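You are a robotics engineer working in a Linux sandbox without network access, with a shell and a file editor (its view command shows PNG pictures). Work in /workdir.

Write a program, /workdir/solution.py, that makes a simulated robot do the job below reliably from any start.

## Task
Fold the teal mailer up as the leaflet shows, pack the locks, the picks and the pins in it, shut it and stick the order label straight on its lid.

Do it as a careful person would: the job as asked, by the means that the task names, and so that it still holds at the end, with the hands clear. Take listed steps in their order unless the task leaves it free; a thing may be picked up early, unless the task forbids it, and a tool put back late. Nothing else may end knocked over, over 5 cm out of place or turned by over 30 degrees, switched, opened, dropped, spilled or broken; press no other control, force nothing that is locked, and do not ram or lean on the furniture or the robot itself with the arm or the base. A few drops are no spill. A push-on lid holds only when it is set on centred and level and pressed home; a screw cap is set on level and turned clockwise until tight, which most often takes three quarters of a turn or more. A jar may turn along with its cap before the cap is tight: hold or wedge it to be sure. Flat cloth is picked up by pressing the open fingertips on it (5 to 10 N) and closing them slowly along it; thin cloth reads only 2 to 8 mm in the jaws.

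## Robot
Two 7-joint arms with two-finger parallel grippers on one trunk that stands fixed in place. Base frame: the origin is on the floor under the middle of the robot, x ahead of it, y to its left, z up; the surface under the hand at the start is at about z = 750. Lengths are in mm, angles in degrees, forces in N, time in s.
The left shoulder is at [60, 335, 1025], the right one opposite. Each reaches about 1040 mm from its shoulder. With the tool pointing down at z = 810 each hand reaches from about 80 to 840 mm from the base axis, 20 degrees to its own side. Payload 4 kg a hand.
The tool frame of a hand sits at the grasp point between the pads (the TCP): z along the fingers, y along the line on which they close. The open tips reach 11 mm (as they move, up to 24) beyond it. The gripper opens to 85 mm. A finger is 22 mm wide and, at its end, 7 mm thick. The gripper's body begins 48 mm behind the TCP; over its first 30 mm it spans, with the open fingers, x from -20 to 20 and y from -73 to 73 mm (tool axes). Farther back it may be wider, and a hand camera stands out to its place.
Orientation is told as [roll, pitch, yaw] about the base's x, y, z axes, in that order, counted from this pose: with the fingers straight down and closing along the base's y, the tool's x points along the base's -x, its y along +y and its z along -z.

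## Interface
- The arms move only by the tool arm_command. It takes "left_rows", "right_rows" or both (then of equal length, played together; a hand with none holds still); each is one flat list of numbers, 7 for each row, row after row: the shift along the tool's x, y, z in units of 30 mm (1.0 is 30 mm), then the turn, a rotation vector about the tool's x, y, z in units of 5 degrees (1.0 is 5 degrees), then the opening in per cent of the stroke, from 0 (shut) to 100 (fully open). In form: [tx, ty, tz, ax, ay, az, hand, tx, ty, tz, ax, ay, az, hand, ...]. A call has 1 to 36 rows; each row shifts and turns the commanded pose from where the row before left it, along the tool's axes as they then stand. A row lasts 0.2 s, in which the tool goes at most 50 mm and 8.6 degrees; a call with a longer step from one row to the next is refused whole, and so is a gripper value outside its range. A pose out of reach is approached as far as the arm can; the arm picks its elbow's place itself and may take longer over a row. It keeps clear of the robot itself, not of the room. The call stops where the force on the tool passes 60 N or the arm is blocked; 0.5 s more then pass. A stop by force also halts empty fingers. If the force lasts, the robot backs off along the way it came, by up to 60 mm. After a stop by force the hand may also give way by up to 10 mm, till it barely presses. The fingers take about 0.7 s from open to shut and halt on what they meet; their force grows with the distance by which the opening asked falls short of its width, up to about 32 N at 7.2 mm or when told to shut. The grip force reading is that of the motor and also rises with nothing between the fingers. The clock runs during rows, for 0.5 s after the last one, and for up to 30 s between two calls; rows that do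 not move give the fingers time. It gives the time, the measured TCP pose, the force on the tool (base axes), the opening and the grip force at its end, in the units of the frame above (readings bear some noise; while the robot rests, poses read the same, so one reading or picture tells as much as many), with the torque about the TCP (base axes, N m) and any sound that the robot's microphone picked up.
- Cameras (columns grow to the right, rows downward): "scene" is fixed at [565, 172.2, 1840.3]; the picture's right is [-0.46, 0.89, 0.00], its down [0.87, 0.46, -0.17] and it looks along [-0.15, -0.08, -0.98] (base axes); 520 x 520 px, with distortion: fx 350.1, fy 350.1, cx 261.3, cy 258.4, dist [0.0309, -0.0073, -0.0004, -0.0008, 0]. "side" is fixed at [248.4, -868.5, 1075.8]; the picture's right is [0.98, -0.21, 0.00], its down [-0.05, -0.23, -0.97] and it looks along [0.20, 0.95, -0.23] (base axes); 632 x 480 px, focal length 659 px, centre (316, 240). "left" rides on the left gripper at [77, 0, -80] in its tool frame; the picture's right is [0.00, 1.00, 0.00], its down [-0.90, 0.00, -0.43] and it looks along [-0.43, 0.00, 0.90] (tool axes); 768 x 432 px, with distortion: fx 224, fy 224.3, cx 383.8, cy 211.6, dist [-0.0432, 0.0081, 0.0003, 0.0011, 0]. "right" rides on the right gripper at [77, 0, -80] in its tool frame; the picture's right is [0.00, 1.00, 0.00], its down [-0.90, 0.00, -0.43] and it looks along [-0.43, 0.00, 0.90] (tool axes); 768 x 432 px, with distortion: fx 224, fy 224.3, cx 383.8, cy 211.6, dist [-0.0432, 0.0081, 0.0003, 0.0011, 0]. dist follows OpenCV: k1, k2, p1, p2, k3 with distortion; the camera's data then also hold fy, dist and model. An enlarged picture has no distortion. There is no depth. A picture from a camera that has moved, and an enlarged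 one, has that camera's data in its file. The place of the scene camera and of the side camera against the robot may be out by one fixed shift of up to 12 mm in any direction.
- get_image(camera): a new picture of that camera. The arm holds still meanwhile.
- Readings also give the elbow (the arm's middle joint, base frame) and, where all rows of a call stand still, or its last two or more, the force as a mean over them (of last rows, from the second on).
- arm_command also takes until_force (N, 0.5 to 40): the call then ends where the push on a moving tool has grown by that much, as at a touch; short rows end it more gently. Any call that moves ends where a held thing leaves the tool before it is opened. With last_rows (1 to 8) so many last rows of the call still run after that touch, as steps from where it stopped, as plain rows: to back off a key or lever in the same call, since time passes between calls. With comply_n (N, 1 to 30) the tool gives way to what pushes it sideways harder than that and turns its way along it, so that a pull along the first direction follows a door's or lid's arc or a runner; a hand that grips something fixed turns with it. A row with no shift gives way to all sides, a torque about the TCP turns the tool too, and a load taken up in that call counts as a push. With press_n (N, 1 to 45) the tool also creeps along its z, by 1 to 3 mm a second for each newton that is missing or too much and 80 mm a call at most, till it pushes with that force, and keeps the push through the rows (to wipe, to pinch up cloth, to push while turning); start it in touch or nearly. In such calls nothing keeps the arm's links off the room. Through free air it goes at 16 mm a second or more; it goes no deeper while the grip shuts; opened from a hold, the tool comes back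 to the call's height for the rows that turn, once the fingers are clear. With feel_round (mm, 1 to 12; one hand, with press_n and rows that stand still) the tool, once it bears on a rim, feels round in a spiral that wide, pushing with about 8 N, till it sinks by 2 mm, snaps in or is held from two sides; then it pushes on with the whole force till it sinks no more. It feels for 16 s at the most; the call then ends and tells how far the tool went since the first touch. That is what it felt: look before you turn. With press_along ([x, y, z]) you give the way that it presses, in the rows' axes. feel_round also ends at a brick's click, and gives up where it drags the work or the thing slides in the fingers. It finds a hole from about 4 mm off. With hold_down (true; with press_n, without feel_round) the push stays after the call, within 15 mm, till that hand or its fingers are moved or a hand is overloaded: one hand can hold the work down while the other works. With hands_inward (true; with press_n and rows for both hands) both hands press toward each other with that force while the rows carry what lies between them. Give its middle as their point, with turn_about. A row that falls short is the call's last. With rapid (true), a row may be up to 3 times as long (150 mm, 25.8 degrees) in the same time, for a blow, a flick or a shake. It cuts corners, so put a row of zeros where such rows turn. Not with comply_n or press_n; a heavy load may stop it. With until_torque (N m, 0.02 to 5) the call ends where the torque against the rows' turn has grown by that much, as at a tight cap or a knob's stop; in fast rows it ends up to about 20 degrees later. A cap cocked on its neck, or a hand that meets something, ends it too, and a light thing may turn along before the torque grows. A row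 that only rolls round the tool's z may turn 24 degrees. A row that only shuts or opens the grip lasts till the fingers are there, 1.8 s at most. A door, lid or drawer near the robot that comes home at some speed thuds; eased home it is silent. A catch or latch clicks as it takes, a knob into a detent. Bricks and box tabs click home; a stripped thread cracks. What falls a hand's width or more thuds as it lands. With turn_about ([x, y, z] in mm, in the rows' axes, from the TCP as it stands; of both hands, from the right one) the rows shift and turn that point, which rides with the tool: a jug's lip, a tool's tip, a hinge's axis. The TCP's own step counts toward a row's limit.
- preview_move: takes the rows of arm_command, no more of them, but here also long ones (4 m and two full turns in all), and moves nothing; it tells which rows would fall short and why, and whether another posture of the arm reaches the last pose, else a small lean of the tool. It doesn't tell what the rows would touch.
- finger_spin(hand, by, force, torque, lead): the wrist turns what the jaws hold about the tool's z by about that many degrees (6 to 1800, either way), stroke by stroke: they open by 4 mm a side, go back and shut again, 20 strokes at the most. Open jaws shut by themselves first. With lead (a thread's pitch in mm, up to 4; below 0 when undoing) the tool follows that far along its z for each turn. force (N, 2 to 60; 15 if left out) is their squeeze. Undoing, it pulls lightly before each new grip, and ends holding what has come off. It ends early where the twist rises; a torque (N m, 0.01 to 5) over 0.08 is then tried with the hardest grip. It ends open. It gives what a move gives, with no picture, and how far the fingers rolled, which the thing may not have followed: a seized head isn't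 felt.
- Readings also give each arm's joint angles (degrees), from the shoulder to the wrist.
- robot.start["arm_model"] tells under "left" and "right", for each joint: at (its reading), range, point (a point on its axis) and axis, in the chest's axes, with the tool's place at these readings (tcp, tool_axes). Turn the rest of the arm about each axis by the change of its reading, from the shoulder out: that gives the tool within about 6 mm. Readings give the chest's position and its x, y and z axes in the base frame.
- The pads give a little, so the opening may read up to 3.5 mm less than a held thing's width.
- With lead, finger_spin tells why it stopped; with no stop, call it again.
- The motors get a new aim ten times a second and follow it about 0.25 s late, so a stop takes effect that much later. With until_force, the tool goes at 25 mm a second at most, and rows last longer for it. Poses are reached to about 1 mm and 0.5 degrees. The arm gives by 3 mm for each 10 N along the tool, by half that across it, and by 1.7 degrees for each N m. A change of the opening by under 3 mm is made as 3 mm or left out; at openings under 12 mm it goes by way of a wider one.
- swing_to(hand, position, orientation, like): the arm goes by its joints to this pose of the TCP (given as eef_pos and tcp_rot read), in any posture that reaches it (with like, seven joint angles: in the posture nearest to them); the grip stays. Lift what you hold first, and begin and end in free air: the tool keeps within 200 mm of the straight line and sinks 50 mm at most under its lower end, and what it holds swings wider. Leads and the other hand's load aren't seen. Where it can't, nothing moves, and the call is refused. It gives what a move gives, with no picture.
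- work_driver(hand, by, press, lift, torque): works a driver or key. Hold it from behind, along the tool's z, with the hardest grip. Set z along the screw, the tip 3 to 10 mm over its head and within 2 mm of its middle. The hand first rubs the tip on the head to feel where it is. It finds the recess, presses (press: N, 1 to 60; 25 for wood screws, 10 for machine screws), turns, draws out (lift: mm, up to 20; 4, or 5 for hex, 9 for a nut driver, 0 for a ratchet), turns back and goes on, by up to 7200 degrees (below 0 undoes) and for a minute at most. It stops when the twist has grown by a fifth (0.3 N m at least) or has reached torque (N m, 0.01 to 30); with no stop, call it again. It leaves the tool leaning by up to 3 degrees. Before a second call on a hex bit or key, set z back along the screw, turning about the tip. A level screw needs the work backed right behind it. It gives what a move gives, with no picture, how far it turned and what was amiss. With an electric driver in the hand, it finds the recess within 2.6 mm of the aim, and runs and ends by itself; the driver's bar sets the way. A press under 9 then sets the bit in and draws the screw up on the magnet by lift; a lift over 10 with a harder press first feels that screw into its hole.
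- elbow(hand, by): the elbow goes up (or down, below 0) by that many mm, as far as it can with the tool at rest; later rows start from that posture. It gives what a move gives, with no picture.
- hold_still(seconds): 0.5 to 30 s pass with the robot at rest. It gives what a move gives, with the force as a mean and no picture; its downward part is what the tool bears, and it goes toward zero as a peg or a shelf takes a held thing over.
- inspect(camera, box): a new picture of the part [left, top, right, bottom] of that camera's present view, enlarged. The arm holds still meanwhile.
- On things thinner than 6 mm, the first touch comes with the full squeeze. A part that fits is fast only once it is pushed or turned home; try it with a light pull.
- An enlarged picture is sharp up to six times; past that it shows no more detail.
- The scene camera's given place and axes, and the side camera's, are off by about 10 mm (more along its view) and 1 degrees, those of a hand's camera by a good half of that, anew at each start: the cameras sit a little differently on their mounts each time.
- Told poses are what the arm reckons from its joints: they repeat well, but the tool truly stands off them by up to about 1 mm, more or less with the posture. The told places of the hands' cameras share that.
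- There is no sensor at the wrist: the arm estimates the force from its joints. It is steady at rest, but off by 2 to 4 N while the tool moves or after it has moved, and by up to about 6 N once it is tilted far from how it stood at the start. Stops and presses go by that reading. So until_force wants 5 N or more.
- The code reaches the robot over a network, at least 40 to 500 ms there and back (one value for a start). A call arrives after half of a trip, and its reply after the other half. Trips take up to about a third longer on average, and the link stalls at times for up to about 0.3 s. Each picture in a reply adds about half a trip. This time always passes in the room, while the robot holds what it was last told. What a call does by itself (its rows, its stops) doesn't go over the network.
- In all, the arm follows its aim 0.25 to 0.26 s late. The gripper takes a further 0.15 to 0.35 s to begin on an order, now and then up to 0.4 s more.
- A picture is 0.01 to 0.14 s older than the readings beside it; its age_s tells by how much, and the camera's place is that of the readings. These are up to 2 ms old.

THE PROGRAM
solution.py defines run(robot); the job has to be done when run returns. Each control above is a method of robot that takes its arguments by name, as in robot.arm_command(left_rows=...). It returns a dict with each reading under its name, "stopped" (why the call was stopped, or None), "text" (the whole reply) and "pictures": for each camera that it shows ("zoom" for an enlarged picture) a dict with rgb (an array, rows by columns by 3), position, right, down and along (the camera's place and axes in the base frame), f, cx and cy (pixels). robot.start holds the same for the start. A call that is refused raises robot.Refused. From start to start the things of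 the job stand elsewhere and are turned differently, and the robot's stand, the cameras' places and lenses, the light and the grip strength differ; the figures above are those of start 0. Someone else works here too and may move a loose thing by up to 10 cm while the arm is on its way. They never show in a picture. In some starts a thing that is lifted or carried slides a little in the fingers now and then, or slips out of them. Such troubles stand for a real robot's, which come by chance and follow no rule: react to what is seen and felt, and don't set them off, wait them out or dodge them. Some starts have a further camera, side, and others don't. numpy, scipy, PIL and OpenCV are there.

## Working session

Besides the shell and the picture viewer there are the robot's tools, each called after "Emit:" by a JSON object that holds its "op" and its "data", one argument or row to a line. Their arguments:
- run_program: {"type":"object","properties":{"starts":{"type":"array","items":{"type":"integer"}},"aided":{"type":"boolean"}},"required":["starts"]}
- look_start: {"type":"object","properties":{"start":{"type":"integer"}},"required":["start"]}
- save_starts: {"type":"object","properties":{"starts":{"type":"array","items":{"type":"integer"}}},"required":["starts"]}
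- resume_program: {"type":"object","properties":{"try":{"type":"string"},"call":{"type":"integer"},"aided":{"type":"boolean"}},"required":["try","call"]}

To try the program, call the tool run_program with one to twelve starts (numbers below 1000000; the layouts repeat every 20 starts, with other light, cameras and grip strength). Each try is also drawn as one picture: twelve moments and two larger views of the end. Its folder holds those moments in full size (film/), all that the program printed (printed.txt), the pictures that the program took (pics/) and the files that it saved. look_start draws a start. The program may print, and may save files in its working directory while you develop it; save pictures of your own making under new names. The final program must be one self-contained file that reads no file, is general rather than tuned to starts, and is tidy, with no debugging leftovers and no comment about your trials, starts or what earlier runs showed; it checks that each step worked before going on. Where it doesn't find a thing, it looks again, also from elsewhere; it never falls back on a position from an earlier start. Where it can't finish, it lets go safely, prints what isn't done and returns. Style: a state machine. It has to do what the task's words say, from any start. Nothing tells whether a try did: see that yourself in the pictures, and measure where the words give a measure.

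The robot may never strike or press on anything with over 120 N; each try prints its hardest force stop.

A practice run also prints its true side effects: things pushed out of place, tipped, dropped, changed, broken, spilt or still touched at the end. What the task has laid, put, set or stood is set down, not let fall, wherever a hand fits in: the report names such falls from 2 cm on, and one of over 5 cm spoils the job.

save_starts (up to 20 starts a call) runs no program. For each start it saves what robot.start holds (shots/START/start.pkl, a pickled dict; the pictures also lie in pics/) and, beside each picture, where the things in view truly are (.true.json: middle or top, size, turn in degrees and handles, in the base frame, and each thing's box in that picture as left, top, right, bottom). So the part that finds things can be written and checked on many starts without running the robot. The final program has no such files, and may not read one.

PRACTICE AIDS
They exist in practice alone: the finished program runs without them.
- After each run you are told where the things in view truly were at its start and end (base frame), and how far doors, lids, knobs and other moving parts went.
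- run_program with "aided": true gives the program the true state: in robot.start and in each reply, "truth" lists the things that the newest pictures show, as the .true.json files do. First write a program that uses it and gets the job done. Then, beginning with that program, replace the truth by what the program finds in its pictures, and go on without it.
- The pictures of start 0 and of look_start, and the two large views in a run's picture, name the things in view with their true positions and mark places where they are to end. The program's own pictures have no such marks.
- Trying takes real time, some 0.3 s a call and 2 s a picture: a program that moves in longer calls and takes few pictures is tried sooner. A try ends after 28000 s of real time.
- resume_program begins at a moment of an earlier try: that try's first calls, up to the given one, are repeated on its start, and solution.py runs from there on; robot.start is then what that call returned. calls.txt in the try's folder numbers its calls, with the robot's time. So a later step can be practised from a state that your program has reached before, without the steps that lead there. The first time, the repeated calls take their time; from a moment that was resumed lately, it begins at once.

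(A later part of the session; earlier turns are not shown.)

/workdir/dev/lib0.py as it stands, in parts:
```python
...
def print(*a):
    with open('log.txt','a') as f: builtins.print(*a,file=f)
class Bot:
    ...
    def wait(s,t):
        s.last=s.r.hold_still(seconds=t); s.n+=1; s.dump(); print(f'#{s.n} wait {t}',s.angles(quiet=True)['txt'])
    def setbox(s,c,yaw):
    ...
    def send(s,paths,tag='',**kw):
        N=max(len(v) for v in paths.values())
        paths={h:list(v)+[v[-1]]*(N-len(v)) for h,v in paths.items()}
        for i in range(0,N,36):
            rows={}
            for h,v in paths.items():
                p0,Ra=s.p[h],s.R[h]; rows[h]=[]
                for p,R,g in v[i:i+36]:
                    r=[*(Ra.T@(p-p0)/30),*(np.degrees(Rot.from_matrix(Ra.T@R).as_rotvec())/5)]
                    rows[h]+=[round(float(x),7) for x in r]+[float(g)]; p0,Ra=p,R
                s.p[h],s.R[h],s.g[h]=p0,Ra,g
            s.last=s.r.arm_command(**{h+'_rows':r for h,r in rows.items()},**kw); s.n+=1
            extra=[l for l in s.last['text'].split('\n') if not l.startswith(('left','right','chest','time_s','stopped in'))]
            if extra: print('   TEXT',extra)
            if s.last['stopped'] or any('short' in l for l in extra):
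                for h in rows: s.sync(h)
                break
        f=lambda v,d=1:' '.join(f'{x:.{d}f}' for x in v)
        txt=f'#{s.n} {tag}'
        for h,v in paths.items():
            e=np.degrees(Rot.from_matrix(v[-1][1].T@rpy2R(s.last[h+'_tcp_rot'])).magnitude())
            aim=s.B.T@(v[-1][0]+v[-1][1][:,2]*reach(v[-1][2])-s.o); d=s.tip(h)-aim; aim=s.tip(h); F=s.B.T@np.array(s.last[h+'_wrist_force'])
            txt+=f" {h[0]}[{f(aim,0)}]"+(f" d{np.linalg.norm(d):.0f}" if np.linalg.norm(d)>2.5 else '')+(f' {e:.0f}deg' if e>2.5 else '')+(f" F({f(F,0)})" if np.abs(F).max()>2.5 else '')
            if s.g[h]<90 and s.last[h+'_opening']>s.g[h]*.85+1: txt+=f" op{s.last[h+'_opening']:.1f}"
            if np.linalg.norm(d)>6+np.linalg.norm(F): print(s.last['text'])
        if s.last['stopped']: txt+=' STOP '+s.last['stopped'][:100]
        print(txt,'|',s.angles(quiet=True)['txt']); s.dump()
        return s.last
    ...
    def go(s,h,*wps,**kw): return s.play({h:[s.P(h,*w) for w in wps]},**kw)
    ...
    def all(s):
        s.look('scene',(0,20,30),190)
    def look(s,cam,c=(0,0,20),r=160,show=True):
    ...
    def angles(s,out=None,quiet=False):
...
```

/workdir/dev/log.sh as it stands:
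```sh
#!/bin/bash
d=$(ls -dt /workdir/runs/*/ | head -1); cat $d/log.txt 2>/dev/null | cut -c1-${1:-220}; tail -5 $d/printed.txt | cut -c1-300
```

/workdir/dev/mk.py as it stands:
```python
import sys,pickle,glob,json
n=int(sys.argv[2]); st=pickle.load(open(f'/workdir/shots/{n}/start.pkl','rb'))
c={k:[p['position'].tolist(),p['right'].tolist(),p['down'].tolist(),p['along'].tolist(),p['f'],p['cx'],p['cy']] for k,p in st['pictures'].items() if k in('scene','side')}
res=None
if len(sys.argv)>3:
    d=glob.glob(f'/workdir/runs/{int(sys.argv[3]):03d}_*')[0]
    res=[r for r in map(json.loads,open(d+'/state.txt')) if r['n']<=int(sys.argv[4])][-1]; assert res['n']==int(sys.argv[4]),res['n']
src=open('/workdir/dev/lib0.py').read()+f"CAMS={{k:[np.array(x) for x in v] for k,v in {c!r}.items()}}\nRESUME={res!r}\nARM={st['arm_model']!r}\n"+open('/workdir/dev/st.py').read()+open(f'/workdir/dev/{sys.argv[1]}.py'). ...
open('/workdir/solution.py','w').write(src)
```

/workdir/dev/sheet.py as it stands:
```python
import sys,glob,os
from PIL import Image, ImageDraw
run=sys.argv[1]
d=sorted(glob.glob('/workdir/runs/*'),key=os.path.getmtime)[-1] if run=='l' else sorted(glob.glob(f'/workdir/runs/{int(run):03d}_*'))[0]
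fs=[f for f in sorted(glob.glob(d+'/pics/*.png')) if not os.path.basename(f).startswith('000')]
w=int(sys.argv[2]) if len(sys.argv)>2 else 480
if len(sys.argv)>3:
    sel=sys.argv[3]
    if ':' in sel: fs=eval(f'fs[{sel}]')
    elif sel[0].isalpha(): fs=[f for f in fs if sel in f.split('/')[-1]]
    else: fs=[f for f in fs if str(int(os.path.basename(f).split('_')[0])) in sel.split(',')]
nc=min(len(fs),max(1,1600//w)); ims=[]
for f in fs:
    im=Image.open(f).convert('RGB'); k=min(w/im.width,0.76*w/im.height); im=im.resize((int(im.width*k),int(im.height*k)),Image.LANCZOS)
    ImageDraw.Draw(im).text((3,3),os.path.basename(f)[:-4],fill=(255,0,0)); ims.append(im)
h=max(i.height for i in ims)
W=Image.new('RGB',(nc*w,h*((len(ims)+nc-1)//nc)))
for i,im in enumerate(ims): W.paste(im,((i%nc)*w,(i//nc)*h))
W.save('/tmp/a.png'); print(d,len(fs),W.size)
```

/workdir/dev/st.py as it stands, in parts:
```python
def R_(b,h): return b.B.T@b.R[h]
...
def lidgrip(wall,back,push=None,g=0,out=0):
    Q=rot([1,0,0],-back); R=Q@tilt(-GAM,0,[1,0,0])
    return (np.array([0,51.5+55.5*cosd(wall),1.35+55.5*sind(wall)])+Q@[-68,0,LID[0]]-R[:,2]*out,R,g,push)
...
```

Emit:
{"op": "resume_program", "data": {
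  "try": "028_start0",
  "call": 28,
  "aided": true
}}

```text
start 0: the program ran to its end; ended at 220 s after 50 calls; force stops 0; side effects: order box lid is still touched; order box left dust is still touched; order box right side is still touched; order box right inner is still touched; picture: runs/029_start0/film.png
truly, at the start (base frame, mm): teal mailer middle [387.0, 94.0, 751.0], turned -90.0 degrees; locks middle [470.0, 456.0, 767.0], turned -99.0 degrees; teal mailer inside top [391.0, 94.0, 753.0], turned -90.0 degrees; picks middle [333.0, 484.0, 767.0], turned -97.0 degrees; pins middle [401.0, 470.0, 767.0], turned -106.0 degrees; order label middle [396.0, -253.0, 825.0], turned -89.0 degrees; goods board middle [401.0, 470.0, 754.0], turned -102.0 degrees; teal mailer right outer wall middle [387.0, -22.0, 751.0], turned to -0.0 degrees (shut 90.0, open 0.0); parcel middle [592.0, 620.0, 785.0], turned -90.0 degrees; teal mailer right front ear middle [310.0, -13.0, 751.0], turned to -0.0 degrees (shut 90.0, open 0.0); teal mailer right wall top middle [387.0, -53.0, 751.0], turned to -0.0 degrees (shut 90.0, open 0.0); teal mailer front wall middle [308.0, 94.0, 751.0], turned to 0.0 degrees (shut 90.0, open 0.0); teal mailer right back ear middle [465.0, -13.0, 751.0], turned to 0.0 degrees (shut 90.0, open 0.0); teal mailer back wall middle [466.0, 94.0, 751.0], turned to -0.0 degrees (shut 90.0, open 0.0); teal mailer right inner wall middle [387.0, -83.0, 751.0], turned to -0.0 degrees (shut 90.0, open 0.0); label cassette middle [620.0, 420.0, 774.0], turned -90.0 degrees
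truly, at the end (base frame, mm): teal mailer middle [381.0, 92.0, 752.0], turned -90.0 degrees; locks middle [470.0, 456.0, 767.0], turned -99.0 degrees; teal mailer inside top [385.0, 92.0, 753.0], turned -90.0 degrees; picks middle [333.0, 484.0, 767.0], turned -97.0 degrees; pins middle [401.0, 470.0, 767.0], turned -106.0 degrees; order label middle [396.0, -253.0, 825.0], turned -89.0 degrees; teal mailer right wall top middle [382.0, 7.0, 808.0], turned to 74.9 degrees (shut 90.0, open 0.0); teal mailer right inner wall middle [382.0, 14.0, 782.0], turned to 96.6 degrees (shut 90.0, open 0.0); teal mailer right outer wall middle [382.0, 4.0, 779.0], turned to 89.1 degrees (shut 90.0, open 0.0); teal mailer left lid wing middle [469.0, 190.0, 844.0], turned to 0.3 degrees (shut 90.0, open 0.0); teal mailer right front ear middle [352.0, 7.0, 778.0], turned to 89.4 degrees (shut 90.0, open 0.0); teal mailer right back ear middle [413.0, 8.0, 779.0], turned to 89.3 degrees (shut 90.0, open 0.0); teal mailer lid middle [470.0, 93.0, 844.0], turned to -37.1 degrees (shut 90.0, open 0.0); teal mailer front wall middle [329.0, 92.0, 779.0], turned to 88.6 degrees (shut 90.0, open 0.0); teal mailer tuck flap middle [518.0, 94.0, 899.0], turned to -0.0 degrees (shut 90.0, open 0.0); teal mailer back wall middle [435.0, 93.0, 779.0], turned to 85.7 degrees (shut 90.0, open 0.0)
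truly, parts that move: teal mailer right outer wall turns from 90 (shut) to 0 (open) degrees: -0 at the start, -0 to 90.4 on the way, 89.1 at the end; teal mailer right front ear turns from 90 (shut) to 0 (open) degrees: -0 at the start, -25.5 to 152 on the way, 89.4 at the end; teal mailer right wall top turns from 90 (shut) to 0 (open) degrees: -0 at the start, -0 to 99.2 on the way, 74.9 at the end; teal mailer front wall turns from 90 (shut) to 0 (open) degrees: 0 at the start, 0 to 90.3 on the way, 88.6 at the end; teal mailer right back ear turns from 90 (shut) to 0 (open) degrees: 0 at the start, -0.9 to 153.3 on the way, 89.3 at the end; teal mailer back wall turns from 90 (shut) to 0 (open) degrees: -0 at the start, -0 to 135 on the way, 85.7 at the end; teal mailer right inner wall turns from 90 (shut) to 0 (open) degrees: -0 at the start, -8.7 to 96.6 on the way, 96.6 at the end; teal mailer left front ear turns from 90 (shut) to 0 (open) degrees: -25.5 at the start, -25.5 to 147.4 on the way, 85.4 at the end
```

```bash
cd /workdir; dev/log.sh; python3 dev/sheet.py l 400 -8:
```

```text
#29    Lback_ear=-1 Rback_ear=88 Rfront_ear=-26 Rlid_wing=-1 box(-1,-1,2) -0deg lid=-51
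#30  r[115 -93 10] | back=88 lid=-52
#31 ear r[60 -29 12] | Llid_wing=1 Rfront_ear=152 box(-2,-2,2) -0deg front=83
#32 wait 3 front=82
#33  r[127 -23 69] | Rfront_ear=87
#35 hold r[45 -52 21] d3 F(-0 -2 6) op3.2 | back=86 box(-0,-1,1) -0deg front=90 lid=-50
#36 unlid l[-132 162 127] | Lfront_ear=-26 Llid_wing=0 back=71 box(1,-0,2) -0deg
#37    box(1,-0,1) -0deg
#38  l[-123 83 14] | box(-1,-1,2) -0deg
#39 ear l[-57 39 20] | Lback_ear=156 back=62 box(0,0,2) -0deg
#40 wait 3 Lback_ear=155 back=61
#41  l[-144 29 69] | Lback_ear=90
#42  l[-114 -92 10] F(0 -1 4) | box(-0,-1,2) -0deg
#43 ear l[-62 -25 12] d5 F(-6 4 6) | Lfront_ear=147 box(1,-3,2) 1deg
#44 wait 3 
#45  l[-127 -23 67] | Lfront_ear=85 box(-0,-1,2) -0deg
#47  l[-222 -25 -0] F(1 2 6) | box(0,1,2) -0deg
#48 lift l[-202 -25 37] d3 F(-4 0 3) r[44 -51 20] d7 F(3 1 14) op2.9 | Linner=17 Lwall_top=24 box(0,0,2) -0deg
#49  l[-155 -25 39] r[47 -52 20] d8 F(1 -1 12) op2.9 | Linner=69 Louter=5 box(3,-0,1) -0deg
#50  l[-205 -25 80] | Linner=33 Louter=1 Lwall_top=9 box(2,-0,1) -0deg
#51 grip l[-148 -12 26] op2.9 | Linner=68 Louter=2 Lwall_top=20 box(2,-0,2) -0deg
#52 outer l[-88 -12 84] F(-2 -1 4) op2.9 | Lfront_ear=89 Linner=-2 Louter=88 Lwall_top=4
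#53  l[-126 -12 115] | Lfront_ear=85 Linner=18 Louter=41 Lwall_top=10 box(2,-0,1) -0deg
#54    box(2,-0,2) -0deg
#55  l[-75 117 99] F(2 1 3) | box(0,0,2) -0deg lid=-31
#56 relid l[-68 53 114] F(3 1 2) op3.2 | back=88 lid=1
#57 seat l[-68 54 114] d8 F(3 3 21) op2.9 | box(0,0,1) -0deg lid=2
LID [np.float64(57.62226320708835)]
#58 lean l[-69 91 100] d7 F(1 1 16) op3.2 | back=89 lid=-40
#59 release r[65 -54 111] | back=88 box(-0,-1,2) -0deg front=89
#61  r[223 -26 -0] | 
#62 lift r[202 -26 38] d4 F(6 -2 1) l[-68 91 100] d6 F(-4 1 16) op3.2 | Llid_wing=1 Rinner=16 Router=1 Rwall_top=23 box(-0,-1,1) -0deg lid=-39
#63  r[154 -25 40] F(4 0 1) l[-69 91 100] d6 F(1 1 16) op3.2 | Rinner=30 Router=5 Rwall_top=59 box(-2,-1,2) -0deg
#64  r[206 -24 82] | Rinner=12 Router=1 Rwall_top=27
#65 grip r[146 -11 27] F(-4 1 -0) op2.9 | Rinner=31 Router=2 Rwall_top=56 box(-1,-1,2) -0deg
#66 outer r[88 -12 83] F(2 -0 -3) op2.9 | Rback_ear=89 Rfront_ear=89 Rinner=-9 Router=88 Rwall_top=10 box(-0,-2,3) -0deg tilt 1 lid=-38
#67  r[125 -12 117] | Rback_ear=88 Rfront_ear=87 Rinner=2 Router=42 Rwall_top=27 box(-0,-2,2) -0deg
#69  r[186 -12 62] | back=86 box(0,0,2) -0deg
#70 (0, 38, 91, 28) r[70 -12 30] d3 | Rback_ear=90 Rfront_ear=90 Rinner=31 Router=90 Rwall_top=99
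#72 (0, 15, 91, 25) r[82 -12 26] F(-4 -1 0) op18.7 | Llid_wing=0 Rback_ear=89 Rfront_ear=89 Rinner=72 Router=89 Rwall_top=91 lid=-37
#74 (0, 9, 89.4, 25) r[82 -12 26] d3 F(-4 0 1) op16.7 | Rinner=84 Rwall_top=83 box(1,-0,2) -0deg
#76 (0, 0, 85.3, 25) r[83 -12 26] d3 F(-3 -0 1) op15.1 | Rinner=91 Rwall_top=78
#78    Rinner=95 Rwall_top=76
/workdir/runs/029_start0 8 (1600, 608)
```

View /tmp/a.png

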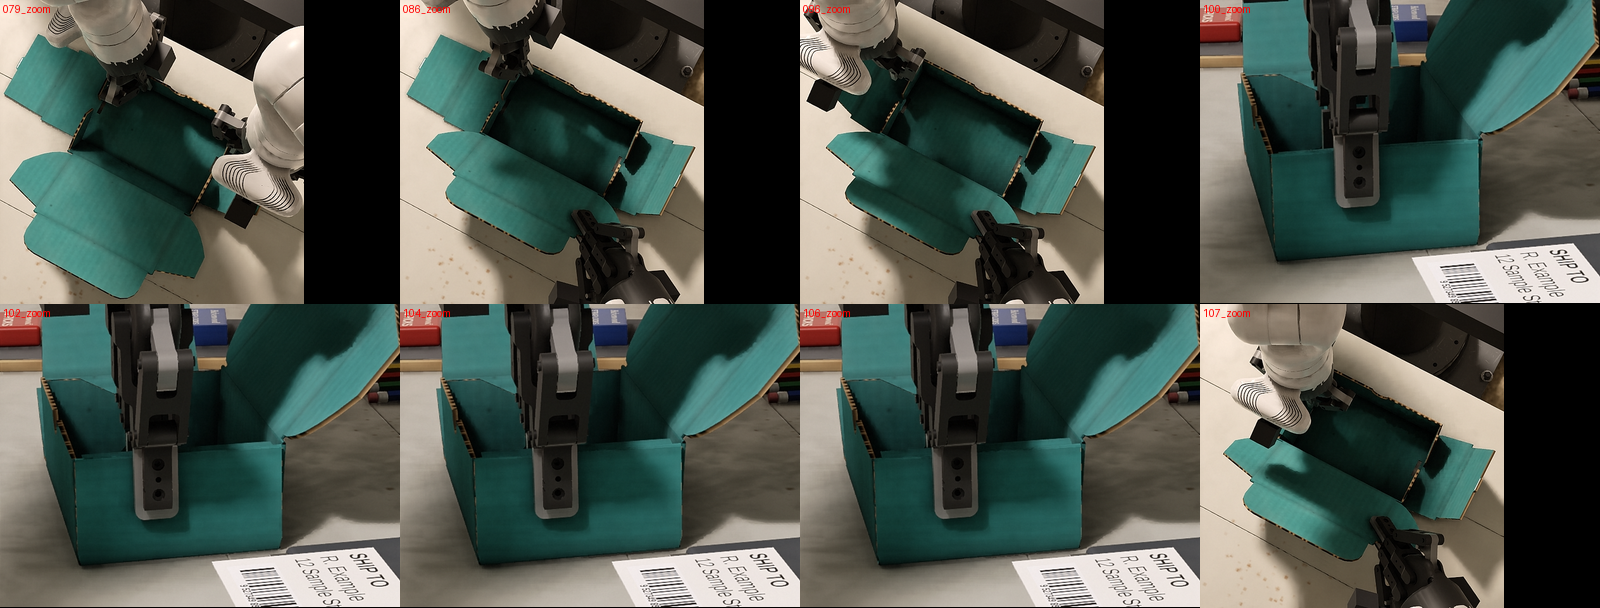

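```bash
cd /workdir; cat > dev/e7.py <<'E'
def run(robot):
    b=Bot(robot); R=R_(b,'right')
    for k in range(3): b.wait(1.5); print(b.last['right_opening'],b.last['right_finger_force'],[l for l in b.last['text'].split('\n') if 'ound' in l or 'click' in l])
    b.go('right',([85.3,-12,29],R,0),step=1); print(b.last['text'])
    b.wait(2); print(b.last['right_opening'])
    b.look('right')
E
python3 dev/mk.py e7 0 29 78
```

```text
(no output)
```

Emit:
{"op": "resume_program", "data": {
  "try": "029_start0",
  "call": 78,
  "aided": true
}}

```text
start 0: the program ran to its end; ended at 232 s after 6 calls; force stops 0; side effects: order box lid is still touched; order box left dust is still touched; order box right side is still touched; order box right inner is still touched; picture: runs/030_start0/film.png
truly, at the start (base frame, mm): teal mailer middle [387.0, 94.0, 751.0], turned -90.0 degrees; locks middle [470.0, 456.0, 767.0], turned -99.0 degrees; teal mailer inside top [391.0, 94.0, 753.0], turned -90.0 degrees; picks middle [333.0, 484.0, 767.0], turned -97.0 degrees; pins middle [401.0, 470.0, 767.0], turned -106.0 degrees; order label middle [396.0, -253.0, 825.0], turned -89.0 degrees; goods board middle [401.0, 470.0, 754.0], turned -102.0 degrees; teal mailer right outer wall middle [387.0, -22.0, 751.0], turned to -0.0 degrees (shut 90.0, open 0.0); parcel middle [592.0, 620.0, 785.0], turned -90.0 degrees; teal mailer right front ear middle [310.0, -13.0, 751.0], turned to -0.0 degrees (shut 90.0, open 0.0); teal mailer right wall top middle [387.0, -53.0, 751.0], turned to -0.0 degrees (shut 90.0, open 0.0); teal mailer front wall middle [308.0, 94.0, 751.0], turned to 0.0 degrees (shut 90.0, open 0.0); teal mailer right back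 ear middle [465.0, -13.0, 751.0], turned to 0.0 degrees (shut 90.0, open 0.0); teal mailer back wall middle [466.0, 94.0, 751.0], turned to -0.0 degrees (shut 90.0, open 0.0); teal mailer right inner wall middle [387.0, -83.0, 751.0], turned to -0.0 degrees (shut 90.0, open 0.0); label cassette middle [620.0, 420.0, 774.0], turned -90.0 degrees
truly, at the end (base frame, mm): teal mailer middle [381.0, 92.0, 753.0], turned -90.0 degrees; locks middle [470.0, 456.0, 767.0], turned -99.0 degrees; teal mailer inside top [385.0, 93.0, 754.0], turned -90.0 degrees; picks middle [333.0, 484.0, 767.0], turned -97.0 degrees; pins middle [401.0, 470.0, 767.0], turned -106.0 degrees; order label middle [396.0, -253.0, 825.0], turned -89.0 degrees; teal mailer right wall top middle [382.0, 8.0, 810.0], turned to 70.2 degrees (shut 90.0, open 0.0); teal mailer right inner wall middle [382.0, 11.0, 784.0], turned to 109.9 degrees (shut 90.0, open 0.0); teal mailer right outer wall middle [382.0, 4.0, 782.0], turned to 90.0 degrees (shut 90.0, open 0.0); teal mailer left lid wing middle [470.0, 191.0, 844.0], turned to 0.5 degrees (shut 90.0, open 0.0); teal mailer right front ear middle [352.0, 7.0, 781.0], turned to 89.5 degrees (shut 90.0, open 0.0); teal mailer right back ear middle [413.0, 8.0, 781.0], turned to 89.5 degrees (shut 90.0, open 0.0); teal mailer lid middle [470.0, 94.0, 845.0], turned to -36.4 degrees (shut 90.0, open 0.0); teal mailer front wall middle [329.0, 92.0, 781.0], turned to 88.6 degrees (shut 90.0, open 0.0); teal mailer tuck flap middle [519.0, 95.0, 900.0], turned to -0.0 degrees (shut 90.0, open 0.0); teal mailer back wall middle [435.0, 93.0, 780.0], turned to 85.6 degrees (shut 90.0, open 0.0)
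truly, parts that move: teal mailer right outer wall turns from 90 (shut) to 0 (open) degrees: -0 at the start, -0 to 90.4 on the way, 90 at the end; teal mailer right front ear turns from 90 (shut) to 0 (open) degrees: -0 at the start, -25.5 to 152 on the way, 89.5 at the end; teal mailer right wall top turns from 90 (shut) to 0 (open) degrees: -0 at the start, -0 to 99.2 on the way, 70.2 at the end; teal mailer front wall turns from 90 (shut) to 0 (open) degrees: 0 at the start, 0 to 90.3 on the way, 88.6 at the end; teal mailer right back ear turns from 90 (shut) to 0 (open) degrees: 0 at the start, 0 to 89.9 on the way, 89.5 at the end; teal mailer back wall turns from 90 (shut) to 0 (open) degrees: -0 at the start, -0 to 88.8 on the way, 85.6 at the end; teal mailer right inner wall turns from 90 (shut) to 0 (open) degrees: -0 at the start, -8.7 to 109.9 on the way, 109.9 at the end; teal mailer left lid wing turns from 90 (shut) to 0 (open) degrees: 0.4 at the start, -0.2 to 1.1 on the way, 0.5 at the end
```

```bash
cd /workdir; dev/log.sh | grep -v "^left\|^chest"; python3 dev/sheet.py l 1000 -1:
```

```text
#79 wait 1.5 Rback_ear=89 Rfront_ear=89 Rinner=100 Router=89 Rwall_top=73 back=86 box(1,-0,1) 1deg front=89 lid=-37
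13.1 19.5 []
#80 wait 1.5 Rback_ear=90 Rfront_ear=90 Rinner=110 Router=90 Rwall_top=71 box(1,-0,2) 1deg
9.5 25.5 []
#81 wait 1.5 box(1,-0,1) 1deg
9.5 25.3 []
#82  r[85 -12 28] F(-0 -2 -3) op9.2 | Rwall_top=70 box(0,0,3) -0deg tilt 1 lid=-36
time_s: 228.1
right_eef_pos: [368.9, 7.8, 802.6]
right_tcp_rot: [0.3, -0.5, -179.8]
right_wrist_force: [-1.8, 0.3, -2.6]
right_wrist_torque: [-0.24, 0.35, 0.0]
right_opening: 9.2
right_finger_force: 25.8
right_joint angles: [62.0, 39.5, 22.4, 102.8, -21.3, 42.5, -28.0]
right_elbow: [192.0, -95.0, 1348.0]
right joints allow a turn about the tool's z of: [180.0, -280.0]
#83 wait 2 box(1,-0,3) -0deg tilt 1
9.2
/workdir/runs/030_start0 1 (1000, 562)
```

View /tmp/a.png

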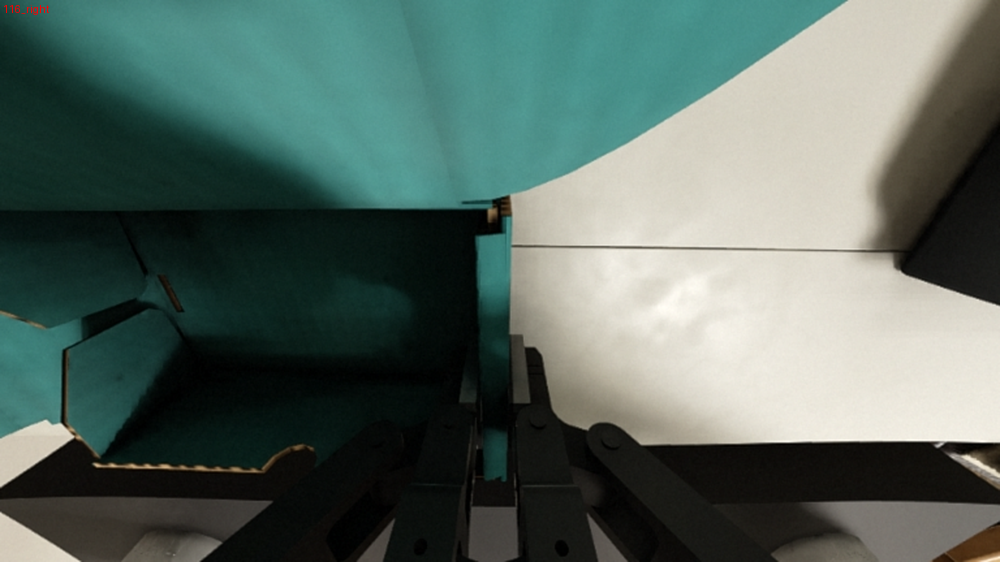

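```bash
cd /workdir; sed -i "s/('left','right','chest','time_s','stopped in')/('left_','right_','chest','time_s','stopped in','left joints','right joints')/" dev/lib0.py; python3 - <<'E'
s=open('/workdir/dev/lib0.py').read()
s=s.replace("print(f'#{s.n} wait {t}',s.angles(quiet=True)['txt'])","print(f'#{s.n} wait {t}',s.angles(quiet=True)['txt'],[l for l in s.last['text'].split('\\n') if not l.startswith(('left','right','chest','time_s'))] or '')")
open('/workdir/dev/lib0.py','w').write(s)
E
cat > dev/e7.py <<'E'
def run(robot):
    b=Bot(robot); R=R_(b,'right'); b.all()
    b.go('right',([85.3,-12,24],R,0),step=1); b.wait(1)
    b.go('right',([85.3,-12,24],R,16),([85.3,-12,24],R,16)); b.wait(1)
    b.go('right',([85.3,-12,24],R,45),([85.3,-12,24],R,45)); b.wait(2)
    b.go('right',([85.3,-12,80],R,45),([85.3,-12,80],R,0),([85.3,-12,80],R,0),([85.3,-12,80],R,0),([85.3,-12,80],R,0)); b.look('side',(60,0,40),90)
    b.go('right',([85.3,-12,64],R,0),([85.3,-12,58,],R,0,[0,0,-15]),step=3); b.wait(1)
    b.go('right',([85.3,-12,80],R,0)); b.wait(1); b.all()
    b.go('left',lidgrip(88,40,None,0),lidgrip(86,40,None,40),lidgrip(84,40,None,70),lidgrip(84,40,None,70,90),step=25,tag='unlid'); b.wait(3); b.all();  b.look('side',(0,0,40),120)
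E
python3 dev/mk.py e7 0 30 81
```

```text
(no output)
```

Emit:
{"op": "resume_program", "data": {
  "try": "030_start0",
  "call": 81,
  "aided": true
}}

```text
start 0: the program ran to its end; ended at 256 s after 18 calls; force stops 0; side effects: none; picture: runs/031_start0/film.png
truly, at the start (base frame, mm): teal mailer middle [387.0, 94.0, 751.0], turned -90.0 degrees; locks middle [470.0, 456.0, 767.0], turned -99.0 degrees; teal mailer inside top [391.0, 94.0, 753.0], turned -90.0 degrees; picks middle [333.0, 484.0, 767.0], turned -97.0 degrees; pins middle [401.0, 470.0, 767.0], turned -106.0 degrees; order label middle [396.0, -253.0, 825.0], turned -89.0 degrees; goods board middle [401.0, 470.0, 754.0], turned -102.0 degrees; teal mailer right outer wall middle [387.0, -22.0, 751.0], turned to -0.0 degrees (shut 90.0, open 0.0); parcel middle [592.0, 620.0, 785.0], turned -90.0 degrees; teal mailer right front ear middle [310.0, -13.0, 751.0], turned to -0.0 degrees (shut 90.0, open 0.0); teal mailer right wall top middle [387.0, -53.0, 751.0], turned to -0.0 degrees (shut 90.0, open 0.0); teal mailer front wall middle [308.0, 94.0, 751.0], turned to 0.0 degrees (shut 90.0, open 0.0); teal mailer right back ear middle [465.0, -13.0, 751.0], turned to 0.0 degrees (shut 90.0, open 0.0); teal mailer back wall middle [466.0, 94.0, 751.0], turned to -0.0 degrees (shut 90.0, open 0.0); teal mailer right inner wall middle [387.0, -83.0, 751.0], turned to -0.0 degrees (shut 90.0, open 0.0); label cassette middle [620.0, 420.0, 774.0], turned -90.0 degrees
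truly, at the end (base frame, mm): teal mailer middle [381.0, 93.0, 751.0], turned -90.0 degrees; locks middle [470.0, 456.0, 767.0], turned -99.0 degrees; teal mailer inside top [385.0, 93.0, 753.0], turned -90.0 degrees; picks middle [333.0, 484.0, 767.0], turned -97.0 degrees; pins middle [401.0, 470.0, 767.0], turned -106.0 degrees; order label middle [396.0, -253.0, 825.0], turned -89.0 degrees; teal mailer right wall top middle [381.0, 8.0, 807.0], turned to 89.1 degrees (shut 90.0, open 0.0); teal mailer right inner wall middle [381.0, 11.0, 780.0], turned to 90.1 degrees (shut 90.0, open 0.0); teal mailer right outer wall middle [381.0, 4.0, 779.0], turned to 89.5 degrees (shut 90.0, open 0.0); teal mailer right back ear middle [411.0, 8.0, 778.0], turned to 89.4 degrees (shut 90.0, open 0.0); teal mailer right lid wing middle [461.0, -4.0, 849.0], turned to -1.0 degrees (shut 90.0, open 0.0); teal mailer left lid wing middle [460.0, 190.0, 850.0], turned to 0.3 degrees (shut 90.0, open 0.0); teal mailer front wall middle [329.0, 93.0, 779.0], turned to 88.6 degrees (shut 90.0, open 0.0); teal mailer lid middle [460.0, 93.0, 849.0], turned to -28.9 degrees (shut 90.0, open 0.0); teal mailer back wall middle [433.0, 93.0, 779.0], turned to 87.8 degrees (shut 90.0, open 0.0); teal mailer tuck flap middle [498.0, 93.0, 912.0], turned to -0.0 degrees (shut 90.0, open 0.0)
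truly, parts that move: teal mailer right outer wall turns from 90 (shut) to 0 (open) degrees: -0 at the start, -0 to 90 on the way, 89.5 at the end; teal mailer right front ear turns from 90 (shut) to 0 (open) degrees: -0 at the start, -0 to 89.5 on the way, 89.4 at the end; teal mailer right wall top turns from 90 (shut) to 0 (open) degrees: -0 at the start, -0 to 89.1 on the way, 89.1 at the end; teal mailer front wall turns from 90 (shut) to 0 (open) degrees: 0 at the start, 0 to 88.6 on the way, 88.6 at the end; teal mailer right back ear turns from 90 (shut) to 0 (open) degrees: 0 at the start, 0 to 89.5 on the way, 89.4 at the end; teal mailer back wall turns from 90 (shut) to 0 (open) degrees: -0 at the start, -0 to 87.8 on the way, 87.8 at the end; teal mailer right inner wall turns from 90 (shut) to 0 (open) degrees: -0 at the start, -0 to 109.5 on the way, 90.1 at the end; teal mailer left lid wing turns from 90 (shut) to 0 (open) degrees: 0.3 at the start, 0.2 to 0.3 on the way, 0.3 at the end
```

```bash
cd /workdir; dev/log.sh; python3 dev/sheet.py l 500 -3:
```

```text
#82    Lback_ear=90 Rback_ear=90 Rinner=110 Router=90 Rwall_top=71 back=86 box(1,-0,1) 1deg front=89 lid=-37
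#83  r[86 -12 26] F(-0 -1 3) op9.5 | 
#84 wait 1  
#85  r[85 -12 25] | Rinner=106 Rlid_wing=-1 Rwall_top=73 box(0,0,2) -0deg
#86 wait 1 Rback_ear=89 Rinner=105 Rwall_top=74 
#87  r[85 -12 25] | Rinner=104 Rwall_top=75
#88 wait 2  
#89  r[85 -12 81] | box(-0,-1,2) -0deg
#90    Rfront_ear=90
   TEXT ['heard: click']
#91  r[85 -13 57] d8 F(1 -1 14) | Rfront_ear=89 Rinner=90 Rwall_top=89 box(-0,-1,1) -0deg lid=-38
#92 wait 1  
#93  r[86 -12 81] | box(-0,-1,3) -0deg tilt 1
#94 wait 1 box(-0,-1,3) -0deg tilt 2 
#96 unlid l[-133 136 149] | back=88 box(0,0,1) -0deg lid=-29
#97 wait 3  
/workdir/runs/031_start0 3 (1500, 380)
```

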